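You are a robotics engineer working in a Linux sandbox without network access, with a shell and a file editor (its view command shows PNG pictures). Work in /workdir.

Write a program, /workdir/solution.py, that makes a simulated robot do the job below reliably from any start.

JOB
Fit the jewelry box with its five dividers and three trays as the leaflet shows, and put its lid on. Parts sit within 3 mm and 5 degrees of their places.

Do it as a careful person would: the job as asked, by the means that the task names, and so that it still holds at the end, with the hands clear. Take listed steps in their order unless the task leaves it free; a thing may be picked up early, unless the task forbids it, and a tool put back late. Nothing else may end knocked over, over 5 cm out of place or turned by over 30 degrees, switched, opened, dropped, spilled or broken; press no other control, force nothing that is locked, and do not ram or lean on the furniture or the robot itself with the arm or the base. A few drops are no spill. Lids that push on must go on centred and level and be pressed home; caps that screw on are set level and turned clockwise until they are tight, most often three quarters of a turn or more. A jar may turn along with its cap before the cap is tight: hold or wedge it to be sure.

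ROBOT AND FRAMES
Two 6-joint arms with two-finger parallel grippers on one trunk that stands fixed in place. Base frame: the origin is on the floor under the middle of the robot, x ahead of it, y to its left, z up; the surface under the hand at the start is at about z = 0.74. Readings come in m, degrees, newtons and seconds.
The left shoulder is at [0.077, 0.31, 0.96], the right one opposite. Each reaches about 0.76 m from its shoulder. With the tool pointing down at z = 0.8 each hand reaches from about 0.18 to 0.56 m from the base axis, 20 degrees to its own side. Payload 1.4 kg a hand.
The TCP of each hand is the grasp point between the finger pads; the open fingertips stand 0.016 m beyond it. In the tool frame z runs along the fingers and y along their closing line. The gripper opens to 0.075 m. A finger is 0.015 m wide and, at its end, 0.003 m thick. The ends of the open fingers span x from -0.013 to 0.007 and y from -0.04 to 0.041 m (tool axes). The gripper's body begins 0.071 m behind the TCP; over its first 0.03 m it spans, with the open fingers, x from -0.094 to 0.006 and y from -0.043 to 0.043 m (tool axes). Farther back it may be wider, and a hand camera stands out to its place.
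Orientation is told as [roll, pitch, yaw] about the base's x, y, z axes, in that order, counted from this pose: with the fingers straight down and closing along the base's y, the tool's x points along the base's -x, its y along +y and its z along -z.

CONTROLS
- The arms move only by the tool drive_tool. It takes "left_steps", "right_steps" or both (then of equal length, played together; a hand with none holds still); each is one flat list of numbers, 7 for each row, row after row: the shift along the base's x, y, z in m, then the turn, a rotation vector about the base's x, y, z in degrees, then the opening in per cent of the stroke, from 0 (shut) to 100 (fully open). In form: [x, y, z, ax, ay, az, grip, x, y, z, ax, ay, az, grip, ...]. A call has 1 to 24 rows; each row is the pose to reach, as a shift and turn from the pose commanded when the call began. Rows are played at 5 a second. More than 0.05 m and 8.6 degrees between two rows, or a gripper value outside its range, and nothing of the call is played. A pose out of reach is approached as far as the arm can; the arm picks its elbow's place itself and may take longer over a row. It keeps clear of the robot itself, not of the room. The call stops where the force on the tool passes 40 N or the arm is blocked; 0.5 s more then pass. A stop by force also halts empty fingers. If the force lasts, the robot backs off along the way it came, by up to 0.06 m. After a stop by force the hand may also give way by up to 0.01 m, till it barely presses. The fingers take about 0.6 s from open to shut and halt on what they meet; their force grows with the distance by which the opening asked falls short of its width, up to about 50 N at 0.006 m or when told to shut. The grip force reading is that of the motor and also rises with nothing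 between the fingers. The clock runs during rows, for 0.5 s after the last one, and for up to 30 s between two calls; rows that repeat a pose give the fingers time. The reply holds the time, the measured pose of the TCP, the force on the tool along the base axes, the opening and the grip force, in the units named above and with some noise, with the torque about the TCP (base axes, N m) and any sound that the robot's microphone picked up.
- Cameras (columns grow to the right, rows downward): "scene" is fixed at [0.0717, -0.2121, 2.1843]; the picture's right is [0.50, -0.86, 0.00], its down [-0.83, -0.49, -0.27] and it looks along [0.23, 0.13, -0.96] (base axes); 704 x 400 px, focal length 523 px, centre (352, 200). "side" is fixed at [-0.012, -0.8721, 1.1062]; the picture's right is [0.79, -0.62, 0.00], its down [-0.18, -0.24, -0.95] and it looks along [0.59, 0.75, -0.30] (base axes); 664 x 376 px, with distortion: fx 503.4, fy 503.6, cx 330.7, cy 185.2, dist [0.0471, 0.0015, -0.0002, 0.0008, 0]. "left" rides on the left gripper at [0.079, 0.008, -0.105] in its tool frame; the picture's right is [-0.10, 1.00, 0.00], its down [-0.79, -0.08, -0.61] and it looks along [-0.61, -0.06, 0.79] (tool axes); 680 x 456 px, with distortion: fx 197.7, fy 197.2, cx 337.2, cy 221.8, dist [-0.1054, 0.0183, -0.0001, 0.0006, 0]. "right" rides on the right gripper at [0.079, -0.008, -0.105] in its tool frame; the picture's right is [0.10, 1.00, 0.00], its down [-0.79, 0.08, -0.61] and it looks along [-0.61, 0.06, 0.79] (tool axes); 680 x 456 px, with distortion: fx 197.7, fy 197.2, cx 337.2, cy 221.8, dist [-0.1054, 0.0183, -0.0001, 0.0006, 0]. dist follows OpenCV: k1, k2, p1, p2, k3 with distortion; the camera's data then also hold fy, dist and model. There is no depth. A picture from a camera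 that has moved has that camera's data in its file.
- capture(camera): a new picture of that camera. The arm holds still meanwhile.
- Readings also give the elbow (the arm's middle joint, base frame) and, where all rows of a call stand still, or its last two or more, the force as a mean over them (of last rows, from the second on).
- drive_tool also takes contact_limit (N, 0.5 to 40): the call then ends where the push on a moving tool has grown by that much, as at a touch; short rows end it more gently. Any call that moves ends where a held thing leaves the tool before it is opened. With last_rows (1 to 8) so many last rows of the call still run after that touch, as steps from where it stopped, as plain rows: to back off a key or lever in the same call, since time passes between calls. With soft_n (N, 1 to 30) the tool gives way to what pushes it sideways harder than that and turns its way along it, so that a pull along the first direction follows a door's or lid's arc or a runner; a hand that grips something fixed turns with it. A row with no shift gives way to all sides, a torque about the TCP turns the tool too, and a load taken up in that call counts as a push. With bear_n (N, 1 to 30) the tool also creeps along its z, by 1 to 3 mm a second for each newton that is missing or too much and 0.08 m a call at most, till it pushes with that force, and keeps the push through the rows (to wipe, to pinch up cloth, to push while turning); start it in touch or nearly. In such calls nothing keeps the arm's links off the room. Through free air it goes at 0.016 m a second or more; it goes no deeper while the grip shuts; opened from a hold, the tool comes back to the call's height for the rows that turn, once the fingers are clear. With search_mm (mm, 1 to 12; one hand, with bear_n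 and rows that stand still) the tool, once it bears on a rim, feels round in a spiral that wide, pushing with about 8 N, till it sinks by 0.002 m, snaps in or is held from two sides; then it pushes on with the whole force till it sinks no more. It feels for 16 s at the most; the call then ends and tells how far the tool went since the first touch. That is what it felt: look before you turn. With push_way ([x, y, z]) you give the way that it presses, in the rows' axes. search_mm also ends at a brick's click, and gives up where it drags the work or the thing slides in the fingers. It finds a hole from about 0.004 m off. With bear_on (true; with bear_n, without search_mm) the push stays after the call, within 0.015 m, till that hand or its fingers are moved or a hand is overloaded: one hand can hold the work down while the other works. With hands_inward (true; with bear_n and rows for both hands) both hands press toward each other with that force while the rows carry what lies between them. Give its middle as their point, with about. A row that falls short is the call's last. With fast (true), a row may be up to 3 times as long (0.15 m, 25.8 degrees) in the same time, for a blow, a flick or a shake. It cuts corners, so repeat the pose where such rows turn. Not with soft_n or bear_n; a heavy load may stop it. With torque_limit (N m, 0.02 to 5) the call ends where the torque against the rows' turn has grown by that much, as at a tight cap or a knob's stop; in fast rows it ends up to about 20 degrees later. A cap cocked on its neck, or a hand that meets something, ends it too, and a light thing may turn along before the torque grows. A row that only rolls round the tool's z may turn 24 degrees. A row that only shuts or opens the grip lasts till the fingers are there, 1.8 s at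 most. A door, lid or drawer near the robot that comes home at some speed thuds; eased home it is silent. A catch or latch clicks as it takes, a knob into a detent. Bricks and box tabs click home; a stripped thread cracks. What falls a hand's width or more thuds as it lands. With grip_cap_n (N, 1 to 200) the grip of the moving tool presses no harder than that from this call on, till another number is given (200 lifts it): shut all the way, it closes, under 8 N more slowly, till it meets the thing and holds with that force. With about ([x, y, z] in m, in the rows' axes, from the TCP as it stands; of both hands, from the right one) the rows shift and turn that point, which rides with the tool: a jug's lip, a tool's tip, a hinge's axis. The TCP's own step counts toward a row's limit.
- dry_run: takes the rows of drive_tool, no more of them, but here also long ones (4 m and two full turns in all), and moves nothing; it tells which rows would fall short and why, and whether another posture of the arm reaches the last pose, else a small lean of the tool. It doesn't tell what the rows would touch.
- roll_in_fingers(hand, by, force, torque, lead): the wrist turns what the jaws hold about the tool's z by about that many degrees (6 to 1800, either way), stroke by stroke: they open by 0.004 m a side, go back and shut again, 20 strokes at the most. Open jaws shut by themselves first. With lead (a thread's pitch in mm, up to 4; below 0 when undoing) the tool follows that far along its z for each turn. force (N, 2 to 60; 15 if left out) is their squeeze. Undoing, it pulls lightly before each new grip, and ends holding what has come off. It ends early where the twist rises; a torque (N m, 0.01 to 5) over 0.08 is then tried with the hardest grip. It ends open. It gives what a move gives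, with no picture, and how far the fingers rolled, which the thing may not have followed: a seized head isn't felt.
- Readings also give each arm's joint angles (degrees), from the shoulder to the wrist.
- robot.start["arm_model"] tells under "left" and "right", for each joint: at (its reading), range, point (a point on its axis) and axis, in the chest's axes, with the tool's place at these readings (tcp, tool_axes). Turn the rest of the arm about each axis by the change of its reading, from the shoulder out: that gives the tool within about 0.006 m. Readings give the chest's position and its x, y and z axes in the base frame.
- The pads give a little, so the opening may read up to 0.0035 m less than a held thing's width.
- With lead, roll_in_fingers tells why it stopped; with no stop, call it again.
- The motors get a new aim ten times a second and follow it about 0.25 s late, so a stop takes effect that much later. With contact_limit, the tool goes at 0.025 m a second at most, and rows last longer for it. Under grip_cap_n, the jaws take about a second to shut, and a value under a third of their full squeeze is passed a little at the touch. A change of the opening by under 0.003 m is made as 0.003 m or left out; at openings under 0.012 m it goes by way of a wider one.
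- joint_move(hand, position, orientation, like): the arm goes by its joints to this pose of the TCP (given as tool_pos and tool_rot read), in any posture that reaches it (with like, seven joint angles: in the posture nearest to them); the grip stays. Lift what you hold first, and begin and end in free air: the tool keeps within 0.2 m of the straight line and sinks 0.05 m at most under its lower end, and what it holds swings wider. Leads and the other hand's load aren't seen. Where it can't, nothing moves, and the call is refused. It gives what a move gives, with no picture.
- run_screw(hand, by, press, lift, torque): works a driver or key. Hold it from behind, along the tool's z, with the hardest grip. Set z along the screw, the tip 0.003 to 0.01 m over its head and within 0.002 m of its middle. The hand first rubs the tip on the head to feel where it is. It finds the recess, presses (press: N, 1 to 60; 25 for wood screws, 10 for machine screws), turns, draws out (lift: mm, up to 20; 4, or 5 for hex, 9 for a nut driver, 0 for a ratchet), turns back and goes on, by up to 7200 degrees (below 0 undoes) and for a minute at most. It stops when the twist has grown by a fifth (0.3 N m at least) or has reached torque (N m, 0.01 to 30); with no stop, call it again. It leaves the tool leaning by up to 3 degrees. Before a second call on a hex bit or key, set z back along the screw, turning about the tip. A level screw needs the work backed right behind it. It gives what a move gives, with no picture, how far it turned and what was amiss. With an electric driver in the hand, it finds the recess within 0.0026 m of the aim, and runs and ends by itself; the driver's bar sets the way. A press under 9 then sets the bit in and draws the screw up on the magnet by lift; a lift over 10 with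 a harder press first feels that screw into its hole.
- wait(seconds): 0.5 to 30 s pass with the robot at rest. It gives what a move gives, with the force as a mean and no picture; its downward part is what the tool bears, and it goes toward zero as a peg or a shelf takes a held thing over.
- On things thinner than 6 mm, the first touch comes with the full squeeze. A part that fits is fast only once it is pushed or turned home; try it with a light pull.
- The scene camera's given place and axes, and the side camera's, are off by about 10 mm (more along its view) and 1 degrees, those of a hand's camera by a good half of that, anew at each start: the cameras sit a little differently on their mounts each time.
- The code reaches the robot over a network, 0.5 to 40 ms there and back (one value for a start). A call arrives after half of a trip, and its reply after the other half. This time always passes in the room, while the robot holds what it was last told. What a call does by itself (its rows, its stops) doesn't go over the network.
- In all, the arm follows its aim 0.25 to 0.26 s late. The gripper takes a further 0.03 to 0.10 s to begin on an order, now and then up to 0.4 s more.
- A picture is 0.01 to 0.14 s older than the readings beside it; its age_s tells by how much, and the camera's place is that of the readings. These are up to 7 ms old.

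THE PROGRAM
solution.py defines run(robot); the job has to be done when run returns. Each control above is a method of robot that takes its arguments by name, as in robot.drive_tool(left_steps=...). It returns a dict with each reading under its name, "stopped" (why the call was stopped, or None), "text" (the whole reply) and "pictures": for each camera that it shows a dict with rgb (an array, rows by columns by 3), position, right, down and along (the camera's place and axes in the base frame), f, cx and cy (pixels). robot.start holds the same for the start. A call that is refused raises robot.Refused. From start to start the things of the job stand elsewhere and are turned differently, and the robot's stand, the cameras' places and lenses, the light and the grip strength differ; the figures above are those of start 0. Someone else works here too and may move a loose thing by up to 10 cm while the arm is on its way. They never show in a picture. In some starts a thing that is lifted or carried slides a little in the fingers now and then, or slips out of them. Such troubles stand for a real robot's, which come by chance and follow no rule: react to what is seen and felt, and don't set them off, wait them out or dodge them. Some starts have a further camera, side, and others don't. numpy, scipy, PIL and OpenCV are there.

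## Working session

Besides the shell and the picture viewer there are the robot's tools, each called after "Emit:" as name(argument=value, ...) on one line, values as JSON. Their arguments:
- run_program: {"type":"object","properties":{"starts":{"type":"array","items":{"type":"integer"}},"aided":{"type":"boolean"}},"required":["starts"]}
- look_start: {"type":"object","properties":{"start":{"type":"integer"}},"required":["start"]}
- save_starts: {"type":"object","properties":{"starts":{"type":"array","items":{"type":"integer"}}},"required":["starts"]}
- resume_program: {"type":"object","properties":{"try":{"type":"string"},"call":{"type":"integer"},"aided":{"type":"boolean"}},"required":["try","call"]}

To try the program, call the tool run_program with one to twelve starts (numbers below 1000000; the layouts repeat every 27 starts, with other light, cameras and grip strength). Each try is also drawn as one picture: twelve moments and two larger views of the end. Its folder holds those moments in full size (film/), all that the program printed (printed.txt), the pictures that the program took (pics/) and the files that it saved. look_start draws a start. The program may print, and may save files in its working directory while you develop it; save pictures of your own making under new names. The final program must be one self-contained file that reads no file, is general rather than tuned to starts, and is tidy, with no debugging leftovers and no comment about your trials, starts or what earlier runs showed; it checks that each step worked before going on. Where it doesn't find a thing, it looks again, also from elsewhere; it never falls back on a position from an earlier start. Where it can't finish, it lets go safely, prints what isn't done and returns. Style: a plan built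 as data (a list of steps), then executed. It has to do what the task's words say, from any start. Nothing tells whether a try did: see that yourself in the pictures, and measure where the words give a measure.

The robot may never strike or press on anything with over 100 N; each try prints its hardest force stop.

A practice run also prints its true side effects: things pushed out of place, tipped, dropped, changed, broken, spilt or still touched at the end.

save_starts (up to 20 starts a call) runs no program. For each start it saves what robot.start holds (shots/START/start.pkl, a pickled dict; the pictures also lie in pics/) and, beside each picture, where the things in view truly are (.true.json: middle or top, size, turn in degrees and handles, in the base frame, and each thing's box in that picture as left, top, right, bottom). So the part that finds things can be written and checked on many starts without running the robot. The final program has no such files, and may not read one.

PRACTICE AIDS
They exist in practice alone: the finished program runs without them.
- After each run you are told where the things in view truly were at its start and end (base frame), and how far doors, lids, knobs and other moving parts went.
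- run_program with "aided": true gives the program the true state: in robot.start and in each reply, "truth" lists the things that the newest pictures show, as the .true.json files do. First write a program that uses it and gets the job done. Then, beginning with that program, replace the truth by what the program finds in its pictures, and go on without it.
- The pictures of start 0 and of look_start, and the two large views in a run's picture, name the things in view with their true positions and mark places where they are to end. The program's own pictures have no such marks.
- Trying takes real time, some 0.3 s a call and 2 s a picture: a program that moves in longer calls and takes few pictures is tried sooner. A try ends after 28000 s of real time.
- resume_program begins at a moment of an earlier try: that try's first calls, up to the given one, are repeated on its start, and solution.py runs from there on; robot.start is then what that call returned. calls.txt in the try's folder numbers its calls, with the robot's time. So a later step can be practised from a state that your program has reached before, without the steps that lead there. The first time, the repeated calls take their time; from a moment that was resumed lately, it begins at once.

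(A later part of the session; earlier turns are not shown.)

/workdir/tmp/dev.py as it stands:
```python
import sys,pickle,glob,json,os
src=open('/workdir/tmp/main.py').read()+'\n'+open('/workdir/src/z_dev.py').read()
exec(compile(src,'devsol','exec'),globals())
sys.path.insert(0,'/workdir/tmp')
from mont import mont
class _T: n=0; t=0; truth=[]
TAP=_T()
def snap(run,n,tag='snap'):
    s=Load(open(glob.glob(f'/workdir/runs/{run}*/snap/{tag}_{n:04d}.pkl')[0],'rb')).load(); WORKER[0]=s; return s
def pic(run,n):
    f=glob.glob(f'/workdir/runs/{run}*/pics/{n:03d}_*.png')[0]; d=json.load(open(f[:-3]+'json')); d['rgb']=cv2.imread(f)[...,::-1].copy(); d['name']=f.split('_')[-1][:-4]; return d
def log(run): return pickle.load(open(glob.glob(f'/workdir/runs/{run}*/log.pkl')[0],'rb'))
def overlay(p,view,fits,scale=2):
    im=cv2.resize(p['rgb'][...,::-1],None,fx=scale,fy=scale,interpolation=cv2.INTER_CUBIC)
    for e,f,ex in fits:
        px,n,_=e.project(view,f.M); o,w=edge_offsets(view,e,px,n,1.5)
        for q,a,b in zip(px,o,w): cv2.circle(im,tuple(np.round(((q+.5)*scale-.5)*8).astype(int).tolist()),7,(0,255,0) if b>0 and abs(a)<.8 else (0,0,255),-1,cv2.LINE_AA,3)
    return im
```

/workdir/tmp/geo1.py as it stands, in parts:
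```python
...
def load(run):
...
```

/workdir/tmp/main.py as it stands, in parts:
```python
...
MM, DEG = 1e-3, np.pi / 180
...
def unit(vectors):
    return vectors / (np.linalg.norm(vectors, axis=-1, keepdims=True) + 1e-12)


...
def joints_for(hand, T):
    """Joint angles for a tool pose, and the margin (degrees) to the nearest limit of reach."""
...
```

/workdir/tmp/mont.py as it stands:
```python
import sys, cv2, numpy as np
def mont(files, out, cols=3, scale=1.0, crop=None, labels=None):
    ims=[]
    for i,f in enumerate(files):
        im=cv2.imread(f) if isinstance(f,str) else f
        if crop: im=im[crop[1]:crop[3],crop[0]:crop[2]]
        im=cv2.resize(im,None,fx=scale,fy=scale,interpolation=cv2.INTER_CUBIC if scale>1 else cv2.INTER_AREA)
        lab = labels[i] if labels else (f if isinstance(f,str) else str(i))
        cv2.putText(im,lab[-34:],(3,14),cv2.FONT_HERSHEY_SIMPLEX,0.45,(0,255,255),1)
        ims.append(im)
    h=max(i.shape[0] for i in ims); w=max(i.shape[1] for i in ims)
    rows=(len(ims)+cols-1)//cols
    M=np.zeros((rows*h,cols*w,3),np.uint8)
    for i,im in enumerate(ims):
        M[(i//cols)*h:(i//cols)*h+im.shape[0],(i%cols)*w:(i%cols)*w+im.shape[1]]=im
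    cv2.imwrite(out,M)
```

Emit:
run_program(starts=[0], aided=true)

```text
start 0: the program ran to its end; ended at 222 s after 246 calls; force stops 0; side effects: none; picture: runs/009_start0/film.png
truly, at the start (base frame, m): jewelry box middle [0.486, -0.009, 0.771], turned -102.0 degrees; long divider middle [0.557, 0.311, 0.763], turned -97.0 degrees; long divider middle [0.604, 0.306, 0.763], turned -97.0 degrees; short divider middle [0.414, 0.328, 0.763], turned -97.0 degrees; short divider middle [0.461, 0.322, 0.763], turned -97.0 degrees; short divider middle [0.509, 0.317, 0.763], turned -97.0 degrees; red-lined tray middle [0.432, -0.477, 0.756], turned -172.0 degrees; green-lined tray middle [0.54, -0.197, 0.758], turned -105.0 degrees; blue-lined tray middle [0.392, -0.286, 0.758], turned -50.0 degrees; jewelry box lid middle [0.648, -0.368, 0.766], turned 12.0 degrees; tray board middle [0.52, -0.313, 0.744], turned -87.0 degrees; divider board middle [0.533, 0.314, 0.749], turned -97.0 degrees
truly, at the end (base frame, m): jewelry box middle [0.486, -0.009, 0.771], turned -102.0 degrees; long divider middle [0.557, 0.311, 0.763], turned -97.0 degrees; long divider middle [0.604, 0.306, 0.763], turned -97.0 degrees; short divider middle [0.414, 0.328, 0.763], turned -97.0 degrees; short divider middle [0.461, 0.322, 0.763], turned -97.0 degrees; short divider middle [0.509, 0.317, 0.763], turned -97.0 degrees; red-lined tray middle [0.432, -0.477, 0.756], turned -172.0 degrees; green-lined tray middle [0.54, -0.197, 0.758], turned -105.0 degrees; blue-lined tray middle [0.392, -0.286, 0.758], turned -50.0 degrees; jewelry box lid middle [0.648, -0.368, 0.766], turned 12.0 degrees; divider board middle [0.533, 0.314, 0.749],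 turned -97.0 degrees; tray board middle [0.52, -0.313, 0.744], turned -87.0 degrees; jewelry box leaflet middle [0.82, -0.02, 0.873], turned -90.0 degrees
ok
```

```bash
cd /workdir; cat > tmp/t_servo.py <<'EOF'
from dev import *
import matplotlib; 
EOF
python -c "import matplotlib" 2>&1; cat > tmp/t_servo.py <<'EOF'
from dev import *
np.set_printoptions(precision=2)
O=pickle.load(open(sys.argv[1],'rb')); A0=O[0][1]
r=unit(np.r_[A0[:2,3]-[0.06,0.3],0]); t=np.array([-r[1],r[0],0]); B=np.array([r,t,[0,0,1]])
for k,(tag,a,q,F,Tq,J,tm) in list(enumerate(O))[int(sys.argv[2]):int(sys.argv[3])]:
    print(k,tag,'cmd',(B@(a[:3,3]-A0[:3,3])/MM).round(1),'pos',(B@(q[:3,3]-A0[:3,3])/MM).round(1),'lag',joints_for('left',a)[0]-joints_for('left',q)[0],'F',(B@F).round(1))
EOF
python tmp/t_servo.py runs/009_start0/servo.pkl 0 92
```

```text
Traceback (most recent call last):
  File "<string>", line 1, in <module>
    import matplotlib
ModuleNotFoundError: No module named 'matplotlib'
0 arrive cmd [0. 0. 0.] pos [-2.4 -2.8  0.6] lag [-0.13  0.37 -0.5  -0.05  0.55 -0.73] F [-2.2 -0.   0.7]
1 rest cmd [0. 0. 0.] pos [-2.2 -2.9  0.8] lag [-0.16  0.46 -0.61  0.05  0.49 -0.66] F [-4.6  0.  -1.2]
2 rest cmd [0. 0. 0.] pos [-2.1 -2.9  0.8] lag [-0.16  0.41 -0.52  0.01  0.49 -0.66] F [-3.4  0.7 -0.2]
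3 rest cmd [0. 0. 0.] pos [-2.1 -2.9  0.8] lag [-0.16  0.41 -0.52  0.01  0.49 -0.66] F [-4.   0.4 -0.5]
4 rest cmd [0. 0. 0.] pos [-2.1 -2.9  0.8] lag [-0.16  0.41 -0.52  0.01  0.49 -0.66] F [-3.4 -0.5  0.3]
5 rest cmd [0. 0. 0.] pos [-2.  -2.8  0.8] lag [-0.15  0.38 -0.47 -0.01  0.49 -0.65] F [-3.   0.3  0.8]
6 rest cmd [0. 0. 0.] pos [-2.  -2.8  0.8] lag [-0.15  0.38 -0.47 -0.01  0.49 -0.65] F [-2.4  0.1 -0.9]
7 rest cmd [0. 0. 0.] pos [-2.  -2.9  0.8] lag [-0.16  0.36 -0.43 -0.03  0.49 -0.66] F [-2.5  0.4 -0.2]
8 rest cmd [0. 0. 0.] pos [-1.9 -2.9  0.8] lag [-0.16  0.33 -0.39 -0.05  0.49 -0.65] F [-2.1  0.1  0.3]
9 r+ cmd [ 0.5 -0.   0. ] pos [-0.5 -3.   1. ] lag [-0.16  0.46 -0.53  0.25  0.51 -0.66] F [-4.   0.2 -0.7]
10 r+ cmd [ 1. -0.  0.] pos [-0.3 -2.7  0.5] lag [-0.15  0.44 -0.64  0.31  0.43 -0.65] F [-3.8 -0.7  0. ]
11 r+ cmd [ 1.5 -0.   0. ] pos [ 1.3 -2.3  1.1] lag [-0.08  0.51 -0.59  0.48  0.45 -0.59] F [-3.3  1.3  0.4]
12 r+ cmd [ 2. -0.  0.] pos [ 2.7 -1.9  1. ] lag [-0.    0.3  -0.21  0.37  0.53 -0.5 ] F [-4.1  0.1 -0.5]
13 r+ cmd [ 2.5 -0.   0. ] pos [ 2.6 -1.8  1. ] lag [-0.03  0.43 -0.46  0.43  0.45 -0.53] F [-3.3  0.2 -0.7]
14 r+ cmd [ 3. -0.  0.] pos [ 4.  -1.7  1.3] lag [-0.01  0.36 -0.25  0.42  0.47 -0.41] F [-4.6  0.  -0.3]
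15 r+ cmd [ 3.5 -0.   0. ] pos [ 4.1 -2.   1.4] lag [-0.02  0.38 -0.27  0.35  0.53 -0.43] F [-4.1  0.9  0.2]
16 r+ cmd [ 4. -0.  0.] pos [ 4.9 -1.6  1.5] lag [ 0.02  0.27 -0.04  0.23  0.53 -0.38] F [-5.3  0.7 -1.1]
17 r+ cmd [ 4.5 -0.   0. ] pos [ 5.6 -1.5  1. ] lag [ 0.01  0.11  0.13  0.15  0.46 -0.39] F [-4.1 -0.4 -0.9]
18 r+ cmd [ 5. -0.  0.] pos [ 5.5 -1.4  1. ] lag [ 0.02  0.31 -0.25  0.33  0.46 -0.39] F [-3.2 -0.2 -0.5]
19 r- cmd [ 4.5 -0.   0. ] pos [ 5.6 -1.5  1. ] lag [ 0.01  0.11  0.13  0.15  0.46 -0.39] F [-2.9  0.4 -0.8]
20 r- cmd [ 4. -0.  0.] pos [ 4.7 -1.7  0.4] lag [-0.01  0.02  0.14  0.09  0.44 -0.41] F [1.2 0.5 0.8]
21 r- cmd [ 3.5 -0.   0. ] pos [ 2.7 -1.5 -1.2] lag [ 0.01 -0.01 -0.2   0.1   0.49 -0.39] F [ 1.9 -0.6  0.5]
22 r- cmd [ 3. -0.  0.] pos [ 2.7 -1.5 -1.2] lag [ 0.01 -0.19  0.14 -0.05  0.49 -0.39] F [ 1.7 -0.8 -0.1]
23 r- cmd [ 2.5 -0.   0. ] pos [ 1.2 -1.3 -2.4] lag [ 0.01 -0.5   0.37 -0.41  0.46 -0.39] F [ 3.6 -0.1 -0.4]
24 r- cmd [ 2. -0.  0.] pos [-0.5 -1.  -2.9] lag [ 0.04 -0.27 -0.18 -0.22  0.45 -0.36] F [ 3.5 -0.9 -0.1]
25 r- cmd [ 1.5 -0.   0. ] pos [-0.3 -1.  -2.9] lag [ 0.05 -0.52  0.29 -0.44  0.45 -0.35] F [ 3.  -0.2 -0.1]
26 r- cmd [ 1. -0.  0.] pos [-0.7 -1.  -2.5] lag [ 0.04 -0.54  0.4  -0.54  0.45 -0.36] F [ 3.7  0.1 -0.5]
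27 r- cmd [ 0.5 -0.   0. ] pos [-1.3 -1.2 -2.5] lag [ 0.02 -0.5   0.34 -0.51  0.45 -0.38] F [ 4.5 -0.3 -0.8]
28 r- cmd [0. 0. 0.] pos [-1.7 -1.2 -2.7] lag [ 0.02 -0.55  0.39 -0.51  0.45 -0.38] F [ 3.7  0.1 -0.7]
29 r- cmd [-0.5  0.   0. ] pos [-1.9 -1.3 -2.2] lag [ 0.04 -0.54  0.5  -0.56  0.52 -0.36] F [ 3.8 -0.3 -0.2]
30 r- cmd [-1.  0.  0.] pos [-2.1 -1.  -2.9] lag [ 0.05 -0.76  0.71 -0.63  0.45 -0.35] F [ 4.6 -0.9  0.6]
31 r- cmd [-1.5  0.   0. ] pos [-2.  -1.1 -2.8] lag [ 0.07 -0.87  0.97 -0.71  0.52 -0.32] F [ 3.8 -0.6  0.3]
32 r- cmd [-2.  0.  0.] pos [-4.3 -1.6 -2.4] lag [-0.04 -0.34  0.07 -0.39  0.45 -0.34] F [ 4.1 -0.4  0.3]
33 r- cmd [-2.5  0.   0. ] pos [-4.  -1.6 -2.5] lag [-0.03 -0.58  0.49 -0.57  0.45 -0.33] F [ 3.5 -0.3 -1.1]
34 r- cmd [-3.  0.  0.] pos [-4.4 -1.5 -2.1] lag [-0.01 -0.62  0.65 -0.7   0.45 -0.31] F [ 3.5 -0.2  0.1]
35 r- cmd [-3.5  0.   0. ] pos [-5.2 -1.4 -2.8] lag [-0.   -0.56  0.38 -0.48  0.45 -0.4 ] F [ 4.3 -0.6  0.3]
36 r- cmd [-4.  0.  0.] pos [-5.  -1.4 -2.9] lag [-0.   -0.78  0.74 -0.64  0.45 -0.4 ] F [ 4.1  0.3 -0.2]
37 r- cmd [-4.5  0.   0. ] pos [-5.6 -1.  -3.4] lag [ 0.05 -0.75  0.58 -0.5   0.45 -0.35] F [ 4.1 -1.4 -0.4]
38 r- cmd [-5.  0.  0.] pos [-7.2 -1.7 -3.3] lag [-0.02 -0.49  0.13 -0.38  0.51 -0.32] F [ 2.6 -1.1 -0.3]
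39 r+ cmd [-4.5  0.   0. ] pos [-6.9 -1.8 -3.3] lag [-0.06 -0.34 -0.15 -0.18  0.45 -0.36] F [ 0.9 -0.7 -1.7]
40 r+ cmd [-4.  0.  0.] pos [-5.7 -1.  -2.3] lag [ 0.05 -0.15 -0.24 -0.    0.47 -0.35] F [-0.3 -0.5 -0.3]
41 r+ cmd [-3.5  0.   0. ] pos [-5.5 -1.1 -2.2] lag [ 0.04 -0.03 -0.43  0.07  0.47 -0.36] F [-1.9  0.4 -0.6]
42 r+ cmd [-3.  0.  0.] pos [-2.9 -1.5 -0.2] lag [-0.01  0.02 -0.01  0.1   0.43 -0.31] F [-3.4  0.7 -0.5]
43 r+ cmd [-2.5  0.   0. ] pos [-2.8 -1.6 -0.2] lag [ 0.01  0.25 -0.43  0.35  0.51 -0.29] F [-2.1  0.7  0. ]
44 r+ cmd [-2.  0.  0.] pos [-1.2 -2.   0.9] lag [-0.05  0.42 -0.44  0.56  0.47 -0.36] F [-3.5  0.   0.3]
45 r+ cmd [-1.5  0.   0. ] pos [-0.2 -1.5  1. ] lag [ 0.01  0.24 -0.1   0.39  0.47 -0.39] F [-3.8 -0.8 -0.7]
46 r+ cmd [-1.  0.  0.] pos [-0.1 -1.7  1.3] lag [-0.01  0.17  0.08  0.14  0.45 -0.41] F [-3.8  0.2 -1.1]
47 r+ cmd [-0.5  0.   0. ] pos [-0.3 -1.7  1.3] lag [-0.02  0.39 -0.32  0.32  0.45 -0.42] F [-3.7  0.5 -0.4]
48 r+ cmd [0. 0. 0.] pos [ 1.1 -1.9  1. ] lag [-0.06  0.2  -0.05  0.31  0.39 -0.36] F [-3.3  0.6  0.1]
49 z+ cmd [0.  0.  0.5] pos [ 1.2 -1.6  1.1] lag [-0.02  0.17 -0.07  0.37  0.39 -0.42] F [-0.8  0.2 -0.4]
50 z+ cmd [0. 0. 1.] pos [ 0.6 -1.4  1.2] lag [-0.01  0.17 -0.19  0.34  0.38 -0.41] F [-3.4 -1.1  0. ]
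51 z+ cmd [0.  0.  1.5] pos [ 0.6 -1.4  1.2] lag [-0.01  0.16 -0.28  0.45  0.38 -0.41] F [-2.  -0.3 -0.6]
52 z+ cmd [0. 0. 2.] pos [ 1.9 -0.9  3.2] lag [ 0.1   0.05  0.29  0.19  0.47 -0.31] F [-4.4  0.4 -0.3]
53 z+ cmd [0.  0.  2.5] pos [ 1.5 -0.9  3.3] lag [ 0.07  0.08  0.15  0.25  0.39 -0.34] F [-3.4  0.6 -0.6]
54 z+ cmd [0. 0. 3.] pos [ 1.1 -0.8  3.9] lag [ 0.09  0.11  0.1   0.18  0.46 -0.31] F [-2.9 -0.9 -0.4]
55 z+ cmd [0.  0.  3.5] pos [ 1.1 -0.8  3.9] lag [ 0.09  0.1   0.    0.29  0.46 -0.31] F [-2.7 -0.2 -0.6]
56 z+ cmd [0. 0. 4.] pos [ 1.1 -1.5  4.2] lag [ 0.01  0.11 -0.06  0.34  0.46 -0.29] F [-1.6 -0.9 -0.4]
57 z+ cmd [0.  0.  4.5] pos [ 1.1 -1.3  4.3] lag [ 0.03  0.08 -0.1   0.41  0.45 -0.37] F [ 1.3  0.4 -0.3]
58 z+ cmd [0. 0. 5.] pos [ 0.7 -1.7  4.8] lag [-0.03  0.03 -0.02  0.24  0.44 -0.33] F [-2.9 -0.4 -1.1]
59 z- cmd [0.  0.  4.5] pos [ 0.6 -1.3  5.1] lag [ 0.02  0.08  0.07  0.1   0.44 -0.28] F [-2.8  0.2 -0.8]
60 z- cmd [0. 0. 4.] pos [ 0.7 -1.3  4.9] lag [ 0.02  0.04  0.22 -0.01  0.44 -0.28] F [-0.8  0.1  0.3]
61 z- cmd [0.  0.  3.5] pos [ 0.9 -1.4  4.7] lag [ 0.02 -0.01  0.37 -0.11  0.44 -0.28] F [-0.1  0.1  0. ]
62 z- cmd [0. 0. 3.] pos [ 0.8 -1.4  4.6] lag [ 0.01  0.03  0.4  -0.18  0.44 -0.29] F [-0.3 -1.   1.1]
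63 z- cmd [0.  0.  2.5] pos [ 0.7 -1.3  4.5] lag [ 0.02  0.06  0.44 -0.24  0.44 -0.28] F [ 0.  -0.2  0.8]
64 z- cmd [0. 0. 2.] pos [ 0.7 -1.3  4.4] lag [ 0.02  0.06  0.51 -0.33  0.44 -0.28] F [-0.8  0.2 -0.1]
65 z- cmd [0.  0.  1.5] pos [-0.2 -1.5  3.4] lag [-0.04  0.06  0.38 -0.39  0.36 -0.33] F [0.2 0.2 1.8]
66 z- cmd [0. 0. 1.] pos [-0.2 -1.5  3.4] lag [-0.02 -0.02  0.63 -0.64  0.42 -0.32] F [ 0.6 -0.3  1.6]
67 z- cmd [0.  0.  0.5] pos [-0.5 -1.2  2.1] lag [ 0.02  0.06  0.3  -0.4   0.42 -0.28] F [0.9 0.1 0.9]
68 z- cmd [0. 0. 0.] pos [-0.5 -1.4  1.7] lag [-0.    0.07  0.31 -0.41  0.42 -0.3 ] F [0.6 0.5 0.5]
69 z- cmd [ 0.   0.  -0.5] pos [-0.5 -1.4  1.6] lag [-0.    0.08  0.39 -0.5   0.42 -0.3 ] F [0.2 0.5 0.7]
70 z- cmd [ 0.  0. -1.] pos [-0.8 -1.2  0.3] lag [ 0.02  0.16  0.05 -0.24  0.42 -0.38] F [-0.8 -0.6  1. ]
71 z- cmd [ 0.   0.  -1.5] pos [-1.  -1.1 -0.1] lag [ 0.03  0.21 -0.01 -0.23  0.42 -0.36] F [ 0.2 -0.2  0. ]
72 z- cmd [ 0.  0. -2.] pos [-1.1 -1.8 -1.1] lag [-0.07  0.06  0.13 -0.36  0.41 -0.36] F [-4.1  0.2 -0.1]
73 z- cmd [ 0.   0.  -2.5] pos [-1.1 -1.5 -1.5] lag [-0.03  0.05  0.16 -0.39  0.41 -0.33] F [-3.4  0.4 -0.3]
74 z- cmd [ 0.  0. -3.] pos [-1.  -1.5 -1.5] lag [-0.02  0.04  0.3  -0.51  0.41 -0.32] F [-3.5  0.4  0. ]
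75 z- cmd [ 0.   0.  -3.5] pos [-0.9 -1.3 -1.6] lag [ 0.01  0.    0.46 -0.64  0.41 -0.39] F [-3.1  0.1  0.2]
76 z- cmd [ 0.  0. -4.] pos [-0.8 -1.1 -1.6] lag [ 0.03 -0.02  0.61 -0.77  0.41 -0.37] F [-2.1 -0.2  0.3]
77 z- cmd [ 0.   0.  -4.5] pos [-0.4 -1.  -2.2] lag [ 0.05  0.04  0.51 -0.58  0.42 -0.35] F [-1.5  0.2  0.2]
78 z- cmd [ 0.  0. -5.] pos [-0.2 -1.  -2.3] lag [ 0.04  0.    0.67 -0.7   0.42 -0.35] F [-2.1 -0.3  0.5]
79 z+ cmd [ 0.   0.  -4.5] pos [-1.1 -1.  -3.5] lag [ 0.03  0.07  0.14 -0.38  0.41 -0.27] F [ 1.3 -0.7 -0.1]
80 z+ cmd [ 0.  0. -4.] pos [-1.  -1.1 -3.5] lag [ 0.02  0.03  0.09 -0.29  0.41 -0.28] F [ 1.  -0.4 -0.1]
81 z+ cmd [ 0.   0.  -3.5] pos [-0.7 -0.9 -3.1] lag [ 0.05 -0.09  0.3  -0.38  0.41 -0.34] F [-2.4  0.5 -0.5]
82 z+ cmd [ 0.  0. -3.] pos [-0.6 -0.9 -3.1] lag [ 0.05 -0.15  0.29 -0.31  0.41 -0.35] F [-3.6 -0.3 -0.1]
83 z+ cmd [ 0.   0.  -2.5] pos [-0.6 -0.9 -3.1] lag [ 0.05 -0.16  0.2  -0.21  0.41 -0.35] F [-2.1  0.6 -1. ]
84 z+ cmd [ 0.  0. -2.] pos [-0.6 -0.3 -2.6] lag [ 0.12 -0.13  0.14 -0.18  0.41 -0.28] F [-1.9  0.2 -0.9]
85 z+ cmd [ 0.   0.  -1.5] pos [ 1.  -1.2 -1.3] lag [ 0.02 -0.14  0.38 -0.05  0.37 -0.28] F [-3.7 -0.2  0.7]
86 z+ cmd [ 0.  0. -1.] pos [-0.4 -0.9 -2.3] lag [ 0.05 -0.03 -0.2   0.19  0.42 -0.34] F [1.8 0.1 0.2]
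87 z+ cmd [ 0.   0.  -0.5] pos [-0.4 -1.2 -2.3] lag [ 0.02 -0.03 -0.29  0.3   0.42 -0.28] F [-1.5 -0.1 -0.9]
88 z+ cmd [0. 0. 0.] pos [ 0.1 -1.3 -1.8] lag [-0.01 -0.09 -0.19  0.32  0.36 -0.31] F [-2.4 -0.6 -0.3]
89 t+ cmd [0.  0.5 0. ] pos [ 0.1 -0.7 -1.1] lag [ 0.01 -0.1  -0.01  0.16  0.36 -0.39] F [-1.6 -0.2  0.1]
90 t+ cmd [0. 1. 0.] pos [ 0.1 -0.7 -1. ] lag [-0.05 -0.11  0.03  0.12  0.36 -0.45] F [-1.2  0.3 -1.3]
91 t+ cmd [0.  1.5 0. ] pos [ 0.1 -0.2 -1.1] lag [-0.05 -0.12  0.02  0.14  0.36 -0.45] F [-2.4 -0.1 -0.1]
```

```bash
cd /workdir; python tmp/t_servo.py runs/009_start0/servo.pkl 92 250 | cut -c1-130 | awk 'NR<=37 && NR%3==0 || NR>37'
```

```text
94 t+ cmd [0. 3. 0.] pos [ 0.6  1.2 -1.1] lag [-0.04 -0.19  0.18  0.12  0.43 -0.44] F [-2.1  0.3 -0.6]
97 t+ cmd [0.  4.5 0. ] pos [ 0.7  2.1 -0.8] lag [-0.13 -0.12  0.1   0.2   0.37 -0.53] F [-2.   0.7 -0.5]
100 t- cmd [0. 4. 0.] pos [ 0.5  3.  -0.9] lag [ 0.04 -0.06 -0.03  0.27  0.37 -0.46] F [ 0.4  0.2 -0.2]
103 t- cmd [0.  2.5 0. ] pos [1.  1.6 0. ] lag [ 0.08 -0.07  0.22  0.1   0.45 -0.22] F [ 0.5 -0.2  0.1]
106 t- cmd [0. 1. 0.] pos [1.2 0.4 0.1] lag [ 0.08 -0.2   0.45 -0.08  0.37 -0.12] F [-2.  -0.3  0.2]
109 t- cmd [-0.  -0.5  0. ] pos [ 0.8 -1.3 -0.4] lag [ 0.04 -0.03  0.04  0.18  0.37  0.04] F [2.1 0.4 0.3]
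112 t- cmd [-0. -2.  0.] pos [ 1.3 -2.4  0. ] lag [0.09 0.02 0.04 0.26 0.38 0.19] F [-3.9  1.   0. ]
115 t- cmd [-0.  -3.5  0. ] pos [ 1.7 -3.8  0.2] lag [ 0.09 -0.05  0.22  0.15  0.38  0.39] F [-1.7  0.3  0.3]
118 t- cmd [-0. -5.  0.] pos [ 1.3 -5.7  0.6] lag [0.04 0.07 0.09 0.17 0.38 0.34] F [-2.   0.7 -0.7]
121 t+ cmd [-0.  -3.5  0. ] pos [ 1.4 -5.1  0.6] lag [-0.05  0.02  0.18  0.12  0.38  0.14] F [-0.3  0.  -0.3]
124 t+ cmd [-0. -2.  0.] pos [ 1.6 -3.7  0.4] lag [-0.05 -0.1   0.36  0.06  0.38 -0.05] F [ 1.1 -0.   0.1]
127 t+ cmd [-0.  -0.5  0. ] pos [ 1.3 -2.4  0.6] lag [-0.08 -0.02  0.25  0.09  0.38 -0.18] F [-2.4  0.5 -0.9]
129 Rjump cmd [3. 0. 0.] pos [ 5.  -1.6  1.6] lag [-0.05  0.24  0.03  0.41  0.34 -0.25] F [-3.4  1.  -0.4]
130 rest cmd [3. 0. 0.] pos [ 4.3 -1.5  1.7] lag [-0.02  0.17  0.17  0.12  0.39 -0.23] F [-2.7  0.4 -0.2]
131 rest cmd [3. 0. 0.] pos [ 4.3 -1.5  1.6] lag [-0.02  0.17  0.15  0.14  0.39 -0.23] F [-1.9 -0.1  0.4]
132 rest cmd [3. 0. 0.] pos [ 4.4 -1.5  1.6] lag [-0.02  0.14  0.2   0.12  0.39 -0.22] F [-1.2 -1.   0. ]
133 Rjump cmd [0. 0. 0.] pos [-1.6 -1.2 -2.1] lag [-0.04 -0.52  0.44 -0.58  0.3  -0.24] F [ 3.7 -0.4  0.2]
134 rest cmd [0. 0. 0.] pos [-1.6 -1.3 -2.3] lag [-0.03 -0.42  0.23 -0.41  0.38 -0.23] F [4.1 0.1 0.6]
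135 rest cmd [0. 0. 0.] pos [-1.6 -1.3 -2.2] lag [-0.03 -0.42  0.25 -0.43  0.38 -0.23] F [ 3.7 -0.6  0.6]
136 rest cmd [0. 0. 0.] pos [-1.6 -1.3 -2.2] lag [-0.03 -0.42  0.25 -0.43  0.38 -0.23] F [ 3.7 -0.5  1. ]
137 Rjump cmd [3. 0. 0.] pos [ 4.7 -1.7  1.9] lag [-0.04  0.24  0.11  0.26  0.4  -0.24] F [-3.4  0.6  0.2]
138 rest cmd [3. 0. 0.] pos [ 4.1 -1.7  1.9] lag [-0.05  0.25  0.06  0.15  0.39 -0.25] F [-4.2 -0.6 -0.4]
139 rest cmd [3. 0. 0.] pos [ 4.2 -1.7  1.9] lag [-0.04  0.23  0.11  0.13  0.39 -0.24] F [-4.6  0.  -1.4]
140 rest cmd [3. 0. 0.] pos [ 4.2 -1.7  1.9] lag [-0.04  0.23  0.11  0.13  0.39 -0.24] F [-3.7  0.6 -0.2]
141 Rjump cmd [0. 0. 0.] pos [-2.6 -0.9 -2.7] lag [-0.01 -0.4   0.07 -0.47  0.29 -0.21] F [ 3.2 -1.   0.3]
142 rest cmd [0. 0. 0.] pos [-1.8 -0.7 -2.6] lag [ 0.04 -0.35  0.03 -0.28  0.38 -0.16] F [ 4.7 -0.3 -0.4]
143 rest cmd [0. 0. 0.] pos [-1.9 -0.6 -2.6] lag [ 0.05 -0.32 -0.01 -0.26  0.38 -0.15] F [ 3.5 -0.8  0.3]
144 rest cmd [0. 0. 0.] pos [-1.9 -0.6 -2.5] lag [ 0.05 -0.32  0.01 -0.28  0.38 -0.15] F [ 3.7 -0.8  0.1]
145 Rramp cmd [ 6. -0.  0.] pos [ 7.7 -1.4  1.3] lag [-0.01  0.02  0.36  0.09  0.39 -0.21] F [-4.2 -0.1 -0.2]
146 rest cmd [ 6. -0.  0.] pos [ 7.5 -1.3  1.3] lag [-0.02 -0.    0.39  0.02  0.32 -0.22] F [-4.  -0.2 -0.4]
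147 rest cmd [ 6. -0.  0.] pos [ 7.5 -1.3  1.3] lag [-0.02 -0.    0.39  0.02  0.32 -0.22] F [-3.4 -0.8  0.6]
148 Rramp cmd [0. 0. 0.] pos [-1.6 -1.5 -2.2] lag [-0.09 -0.51  0.41 -0.56  0.3  -0.19] F [ 4.4 -0.5 -0.2]
149 rest cmd [0. 0. 0.] pos [-1.5 -1.6 -2.2] lag [-0.09 -0.54  0.45 -0.58  0.3  -0.19] F [ 3.4 -0.6 -0.4]
150 rest cmd [0. 0. 0.] pos [-1.6 -1.5 -2.1] lag [-0.09 -0.51  0.43 -0.58  0.3  -0.19] F [3.7 0.4 0.1]
151 Rramp cmd [ 6. -0.  0.] pos [ 6.7 -1.3  1. ] lag [ 0.    0.39 -0.4   0.47  0.39 -0.2 ] F [-4.9  1.1  0.4]
152 rest cmd [ 6. -0.  0.] pos [ 7.  -1.3  1.1] lag [-0.03  0.18 -0.    0.22  0.32 -0.23] F [-3.3 -0.2 -0.5]
153 rest cmd [ 6. -0.  0.] pos [ 7.  -1.3  1.1] lag [-0.03  0.18 -0.    0.22  0.32 -0.23] F [-3.6 -0.3 -0.4]
154 Rramp cmd [0. 0. 0.] pos [-1.1 -0.3 -2.9] lag [ 0.07 -0.7   0.6  -0.56  0.3  -0.23] F [ 4.1 -0.1  0.5]
155 rest cmd [0. 0. 0.] pos [-1.  -0.3 -2.9] lag [ 0.11 -0.63  0.49 -0.45  0.38 -0.19] F [ 3.  -0.9 -0.1]
156 rest cmd [0. 0. 0.] pos [-1.  -0.3 -2.8] lag [ 0.11 -0.63  0.5  -0.47  0.38 -0.19] F [ 4.2 -0.5  0.7]
157 Zjump cmd [0. 0. 3.] pos [ 0.5 -1.4 -0.8] lag [-0.03 -0.66  0.38  0.05  0.34 -0.23] F [-0.5 -0.1  0.1]
158 rest cmd [0. 0. 3.] pos [ 0.6 -1.3 -0.7] lag [-0.02 -0.69  0.45  0.    0.34 -0.22] F [-0.4  0.5 -0.5]
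159 rest cmd [0. 0. 3.] pos [ 0.6 -1.3 -0.6] lag [-0.02 -0.69  0.47 -0.02  0.34 -0.22] F [-0.4  0.1 -1. ]
160 rest cmd [0. 0. 3.] pos [ 0.6 -1.4 -0.5] lag [-0.05 -0.6   0.32  0.11  0.27 -0.25] F [-0.4  1.2 -0.6]
161 Zjump cmd [0. 0. 0.] pos [-1.4 -0.9 -2.3] lag [ 0.01 -0.4   0.19 -0.32  0.31 -0.19] F [ 4.  -0.9  0.6]
162 rest cmd [0. 0. 0.] pos [-1.3 -0.4 -2.5] lag [ 0.06 -0.43  0.21 -0.3   0.31 -0.24] F [ 3.7 -0.4 -0.4]
163 rest cmd [0. 0. 0.] pos [-1.3 -0.4 -2.4] lag [ 0.06 -0.43  0.23 -0.32  0.31 -0.24] F [ 3.3 -1.1 -0.2]
164 rest cmd [0. 0. 0.] pos [-1.3 -0.4 -2.4] lag [ 0.06 -0.43  0.23 -0.32  0.31 -0.24] F [ 2.1 -0.5  0.7]
165 Zjump cmd [0. 0. 3.] pos [-1.3 -0.6 -1.2] lag [ 0.04 -0.44 -0.16  0.08  0.31 -0.16] F [ 0.5  0.1 -1.2]
166 rest cmd [0. 0. 3.] pos [-1.3 -0.6 -1.1] lag [ 0.04 -0.44 -0.15  0.06  0.31 -0.16] F [ 0.8 -0.6 -2.1]
167 rest cmd [0. 0. 3.] pos [-1.2 -0.6 -1. ] lag [ 0.04 -0.48 -0.04 -0.    0.31 -0.16] F [ 0.8 -0.1 -0.9]
168 rest cmd [0. 0. 3.] pos [-1.2 -0.6 -0.9] lag [ 0.04 -0.28 -0.38  0.27  0.32 -0.16] F [ 1.1  0.7 -1.5]
169 Zjump cmd [0. 0. 0.] pos [-0.7 -0.4 -1.2] lag [ 0.08 -0.4   0.46 -0.44  0.33 -0.22] F [ 3.1 -0.3  0.6]
170 rest cmd [0. 0. 0.] pos [-1.8 -0.4 -2.4] lag [ 0.06 -0.42  0.2  -0.44  0.3  -0.14] F [ 3.4 -0.5  0.4]
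171 rest cmd [0. 0. 0.] pos [-1.8 -0.4 -2.3] lag [ 0.06 -0.42  0.22 -0.46  0.3  -0.14] F [3.6 0.2 0.4]
172 rest cmd [0. 0. 0.] pos [-1.8 -0.4 -2.3] lag [ 0.06 -0.42  0.22 -0.46  0.3  -0.14] F [ 3.8 -0.7  0.2]
173 Zramp cmd [0. 0. 6.] pos [ 0.3 -1.   2.4] lag [-0.02 -0.45  0.03  0.26  0.27 -0.22] F [ 0.  -0.4 -1.1]
174 rest cmd [0. 0. 6.] pos [ 0.4 -1.1  2.5] lag [-0.02 -0.5   0.14  0.19  0.27 -0.22] F [-0.6 -0.6 -0.1]
175 rest cmd [0. 0. 6.] pos [ 0.4 -1.1  2.6] lag [ 0.01 -0.4   0.    0.3   0.35 -0.19] F [ 0.6 -0.4 -0.9]
176 Zramp cmd [0. 0. 0.] pos [-1.9 -0.4 -2.1] lag [ 0.05 -0.39  0.21 -0.48  0.3  -0.15] F [ 2.8 -0.2 -0.2]
177 rest cmd [0. 0. 0.] pos [-1.6 -0.5 -2.1] lag [ 0.05 -0.28  0.03 -0.26  0.31 -0.15] F [3.4 0.8 0.4]
178 rest cmd [0. 0. 0.] pos [-1.8 -0.4 -2.1] lag [ 0.05 -0.24 -0.06 -0.22  0.31 -0.15] F [ 3.5 -0.8 -0.3]
179 Zramp cmd [0. 0. 6.] pos [ 0.7 -0.8  4.1] lag [ 0.02 -0.37  0.29  0.06  0.28 -0.18] F [-0.7  0.4 -1.3]
180 rest cmd [0. 0. 6.] pos [ 0.4 -0.8  4.2] lag [ 0.02 -0.27  0.13  0.12  0.28 -0.18] F [-0.4 -0.  -0.9]
181 rest cmd [0. 0. 6.] pos [ 0.4 -0.8  4.3] lag [ 0.02 -0.27  0.15  0.1   0.28 -0.18] F [-1.7  0.4 -1.2]
182 Zramp cmd [0. 0. 0.] pos [-1.8 -1.2 -0.7] lag [-0.04 -0.21  0.22 -0.52  0.31 -0.14] F [3.1 0.  1.2]
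183 rest cmd [0. 0. 0.] pos [-1.4 -1.1 -0.7] lag [-0.06 -0.23  0.24 -0.46  0.25 -0.16] F [ 1.8 -0.3  0.8]
184 rest cmd [0. 0. 0.] pos [-1.5 -1.2 -0.7] lag [-0.06 -0.2   0.19 -0.44  0.25 -0.16] F [ 3.  -0.4  0.7]
185 rand cmd [ 0.3 -0.   1. ] pos [-1.5 -0.3 -0.5] lag [ 0.1  -0.28  0.18 -0.48  0.42  0.04] F [-1.2 -0.  -0.7]
186 rand cmd [ 0.9  2.3 -0.4] pos [-1.4  1.3 -3. ] lag [-0.05 -0.04 -0.54  0.09  0.18 -0.33] F [ 2.2 -0.1 -0.3]
187 rand cmd [-2.  -0.7 -2.1] pos [-4.3 -1.1 -4.3] lag [-0.01 -0.46  0.28 -0.63  0.12 -0.16] F [ 4.2 -0.8 -0.4]
188 rand cmd [-1.8  1.1 -1.7] pos [-2.1  0.5 -2.6] lag [ 0.    0.12 -0.39  0.32  0.23  0.01] F [-1.7 -0.  -0.6]
189 rand cmd [-0.3  1.7 -2.3] pos [ 0.6  1.3 -0.1] lag [-0.05  0.05  0.43 -0.26 -0.04 -0.19] F [-3.5  0.2 -0.3]
190 rand cmd [-1.2  0.  -1.8] pos [ 0.6  0.1 -0.3] lag [ 0.01  0.34 -0.2   0.48  0.02  0.17] F [-0.7  1.1  0.5]
191 rand cmd [-1.5 -0.7 -0.1] pos [-0.1 -1.3  1.4] lag [0.04 0.16 0.14 0.07 0.35 0.52] F [-3.   0.9  0.8]
192 rand cmd [-0.1  1.6  0.3] pos [1.3 1.2 1.8] lag [-0.19  0.45 -0.48  0.6  -0.36  0.34] F [-3.9  0.8 -0.1]
193 rand cmd [0.9 4.3 0.8] pos [1.6 4.9 2.2] lag [-0.15  0.05  0.17 -0.04 -0.64 -0.15] F [ 1.2 -0.3  0.2]
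194 rand cmd [-1.3  2.4  1.2] pos [-2.1  3.2 -1.4] lag [ 0.07 -0.78  0.77 -0.66 -0.1  -0.26] F [3.  0.1 0.3]
195 rand cmd [-0.4 -0.1  3.4] pos [0.3 0.6 1.1] lag [-0.03 -0.4   0.14  0.2  -0.4  -0.33] F [-1.8 -0.2 -0.5]
196 rand cmd [0.5 2.9 3.4] pos [-1.6  3.9  1.3] lag [ 0.1  -0.28 -0.03 -0.3  -0.11 -0.42] F [-0.7 -0.3 -0.7]
197 rand cmd [2.1 2.2 5.1] pos [0.6 3.2 3.2] lag [ 0.06 -0.19 -0.15 -0.11 -0.17 -0.13] F [ 3.9 -0.8 -0.3]
198 rand cmd [-0.2  4.   3.8] pos [-2.4  4.7  1.3] lag [ 0.05 -0.33 -0.05 -0.31 -0.08 -0.19] F [4.5 0.4 0.5]
199 rand cmd [-2.3  2.4  3.6] pos [-1.9  1.9  2.7] lag [ 0.12 -0.09  0.05  0.04  0.58  0.43] F [-0.   0.9 -0.2]
200 rand cmd [-3.3  3.4  1.8] pos [-4.3  2.8  0.3] lag [-0.   -0.24  0.08 -0.27  0.27  0.41] F [ 2.6 -0.8  1.2]
201 rand cmd [-1.6  1.8 -0.7] pos [-2.7  1.6  0. ] lag [-0.13  0.18 -0.21 -0.16 -0.21  0.31] F [-1.4 -0.4  0.1]
202 rand cmd [-0.4 -0.2  0.8] pos [-1.7  1.3  1. ] lag [ 0.1   0.01 -0.02 -0.34 -0.13  0.37] F [-2.5 -0.2  0.3]
203 rand cmd [-3.3 -1.7 -0.3] pos [-4.1 -0.5 -2. ] lag [ 0.15 -0.4   0.3  -0.39  0.09  0.41] F [ 2.4 -0.  -0.4]
204 rand cmd [-0.8 -1.5  1.9] pos [ 1.7 -1.3  2.3] lag [ 0.09  0.17 -0.13  0.61  0.19  0.39] F [-4.8  1.2 -0.8]
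205 rand cmd [-0.4  0.7  1.5] pos [-1.6  0.3 -0.7] lag [-0.05 -0.36  0.12 -0.22 -0.04 -0.35] F [-1.8  0.7 -0.1]
206 rand cmd [-2.2 -0.5  0.2] pos [-4.9 -0.5 -2.8] lag [-0.02 -0.11 -0.54  0.02 -0.02 -0.14] F [ 3.6 -0.7  0.3]
207 rand cmd [-2.3  1.6  0.1] pos [-1.3  0.6  1.1] lag [-0.1   0.46 -0.55  0.64  0.02 -0.07] F [-4.   0.3 -0.1]
208 rand cmd [-5.5  0.5  0.6] pos [-6.9  0.9 -2.4] lag [ 0.12 -0.19 -0.35  0.15  0.22  0.08] F [ 4.2 -0.9  0.4]
209 rand cmd [-3.2  0.2 -2.4] pos [-4.8  0.1 -1.5] lag [ 0.1   0.26 -0.23 -0.28  0.43  0.4 ] F [-2.5  0.4 -0.5]
210 rand cmd [-2.7 -0.  -3. ] pos [-4.5 -0.7 -3.9] lag [ 0.02  0.18 -0.53  0.13  0.28 -0.44] F [-1.6 -0.   0.3]
211 rand cmd [-1.4  0.1 -3.9] pos [-3.1  1.5 -4. ] lag [ 0.09 -0.04 -0.03 -0.3  -0.24 -0.4 ] F [ 0.6 -0.  -0.4]
212 rand cmd [-1.4 -0.7  0. ] pos [-1.9 -0.1 -1.2] lag [ 0.07  0.11 -0.47  0.41 -0.04 -0.39] F [ 0.  -0.4 -0.7]
213 rand cmd [0.2 2.1 1.6] pos [1.  1.7 2.2] lag [-0.07  0.45 -0.66  0.74 -0.11 -0.28] F [-3.2  0.  -0.2]
214 rand cmd [ 1.   1.8 -1.1] pos [0.6 1.3 0.3] lag [ 0.2   0.06  0.31 -0.43  0.75  0.08] F [-2.5  0.2 -0.1]
215 rand cmd [ 1.4 -0.2  0.2] pos [-0.  -0.1 -0.4] lag [ 0.19  0.21 -0.45  0.02  0.64  0.48] F [-2.1  0.1 -0.4]
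216 rand cmd [-0.8  1.1  0.6] pos [-2.7  0.4 -2.5] lag [ 0.09 -0.49  0.19 -0.42  0.57 -0.04] F [ 4.2 -0.4 -0.4]
217 rand cmd [0.8 1.7 0. ] pos [2.2 0.9 0.8] lag [ 0.13  0.24 -0.13  0.41  0.61  0.01] F [-3.2  0.6 -0.7]
218 rand cmd [-0.5  1.5 -1. ] pos [-2.8  1.2 -3.6] lag [ 0.05 -0.04 -0.52  0.02  0.35  0.31] F [ 3.5  1.  -0.4]
219 rand cmd [ 1.   1.2 -0.4] pos [2.1 1.5 0. ] lag [-0.05  0.24 -0.34  0.47 -0.23  0.32] F [-1.   0.3  0.2]
220 rand cmd [-1.2  3.7 -1.5] pos [ 0.2  4.3 -1.5] lag [ 0.05  0.11 -0.17  0.46 -0.04  0.1 ] F [-0.8 -0.8 -0.4]
221 rand cmd [-0.3  1.9 -2.3] pos [ 1.   1.  -1.2] lag [ 0.13  0.39 -0.3   0.54  0.61 -0.2 ] F [-1.2 -0.5  0.9]
222 rand cmd [-1.6  1.6 -2.4] pos [-0.8  1.  -1.1] lag [ 0.06  0.65 -0.78  0.79  0.31 -0.21] F [-4.  -0.2 -0.5]
223 rand cmd [-0.8 -0.5 -2.7] pos [-0.4  0.5 -2.6] lag [ 0.05  0.33 -0.58  0.53 -0.16  0.32] F [ 2.1 -0.5  0.2]
224 rand cmd [-1.  -2.9 -4.6] pos [-4.1 -2.1 -7.1] lag [ 0.14  0.07 -0.74  0.03  0.25  0.24] F [ 3.5 -0.3  0.6]
225 rand cmd [ 1.1 -1.3 -1.9] pos [ 3.  -0.5 -0.2] lag [-0.03  0.32 -0.2   0.51 -0.4  -0.08] F [-4.6  0.6  0.2]
226 rand cmd [-1.9  1.8 -1.8] pos [-3.9  2.3 -4. ] lag [-0.   -0.42  0.17 -0.43 -0.2  -0.45] F [4.  0.2 0.6]
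227 rand cmd [ 0.8  1.1 -0.1] pos [ 0.8  0.8 -0.2] lag [ 0.07  0.5  -0.87  0.75  0.28 -0.11] F [-2.7 -0.2 -1. ]
228 rand cmd [-2.5  2.9 -1.1] pos [-5.1  1.5 -4.4] lag [-0.06 -0.5   0.11 -0.45  0.34 -0.28] F [ 3.6 -0.7 -0.6]
229 rand cmd [-2.5  2.9 -1.7] pos [-5.3  2.  -4.9] lag [-0.02 -0.53  0.18 -0.55  0.27 -0.54] F [-0.4 -0.3 -0.4]
230 rand cmd [ 0.7  5.8 -2.4] pos [-0.1  4.9 -2.2] lag [-0.09 -0.1   0.19 -0.3   0.   -0.39] F [-3.   0.4 -0.2]
231 rand cmd [ 1.2  3.2 -3.6] pos [ 3.3  2.6 -2.5] lag [ 0.05  0.25 -0.11  0.54  0.29 -0.02] F [-4.  -0.3 -0.1]
232 rand cmd [ 1.   1.4 -6.9] pos [ 0.   0.5 -6.9] lag [-0.02 -0.15  0.28 -0.46  0.26 -0.08] F [ 1.9  0.5 -0.5]
233 rand cmd [-0.7  1.3 -6.6] pos [-2.   2.1 -8. ] lag [-0.03 -0.34  0.21 -0.43 -0.33  0.11] F [ 3.5 -0.3  0.1]
234 rand cmd [-2.2  0.7 -5.1] pos [-3.7  0.1 -7.5] lag [-0.1  -0.45  0.19 -0.43  0.01  0.32] F [ 4.2 -0.  -0.1]
235 rand cmd [-0.6  2.3 -2.7] pos [-2.5  2.8 -4.7] lag [-0.17 -0.35  0.04 -0.33 -0.61 -0.3 ] F [ 4.3 -0.1  0.1]
236 rand cmd [-0.   0.8 -1.8] pos [ 1.1  0.8 -0.4] lag [-0.04  0.14  0.08  0.16 -0.2  -0.22] F [-4.2  0.5 -0.7]
237 rand cmd [2.4 0.3 0.3] pos [2.9 0.5 2.1] lag [ 0.15  0.59 -0.58  0.52  0.3  -0.14] F [-4.4  0.3  0.2]
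238 rand cmd [-0.   0.2  0.7] pos [-2.   0.4 -1.8] lag [ 0.1  -0.43  0.19 -0.5   0.29  0.1 ] F [ 4.2 -0.4 -0.1]
239 rand cmd [1.3 0.8 1.1] pos [-1.   0.5 -1.3] lag [-0.02  0.26 -1.04  0.5   0.08 -0.14] F [-0.1  0.7 -0.6]
240 rand cmd [ 2.6 -1.   1.8] pos [ 3.6 -0.6  3.7] lag [ 0.06  0.52 -0.47  0.53  0.   -0.07] F [-3.6  0.7 -1. ]
241 rand cmd [ 3.1 -1.7  3. ] pos [ 2.5 -0.5  3.1] lag [ 0.06  0.03 -0.07 -0.12 -0.19  0.1 ] F [ 1.7 -0.3  0.3]
242 rand cmd [3.7 0.4 1.7] pos [1.1 1.2 0.5] lag [ 0.04  0.13 -0.58 -0.03 -0.12 -0.2 ] F [ 3.1 -0.2 -0.5]
243 rand cmd [ 4.1  2.6 -1.1] pos [3.8 1.1 0.9] lag [ 0.03  0.66 -0.66  0.45  0.53 -0.47] F [-5.2  0.4 -0.6]
244 rand cmd [ 4.7  3.  -1.3] pos [6.2 1.4 0.3] lag [-0.03  0.15  0.18  0.13  0.41 -0.11] F [-4.7  0.   0.3]
```

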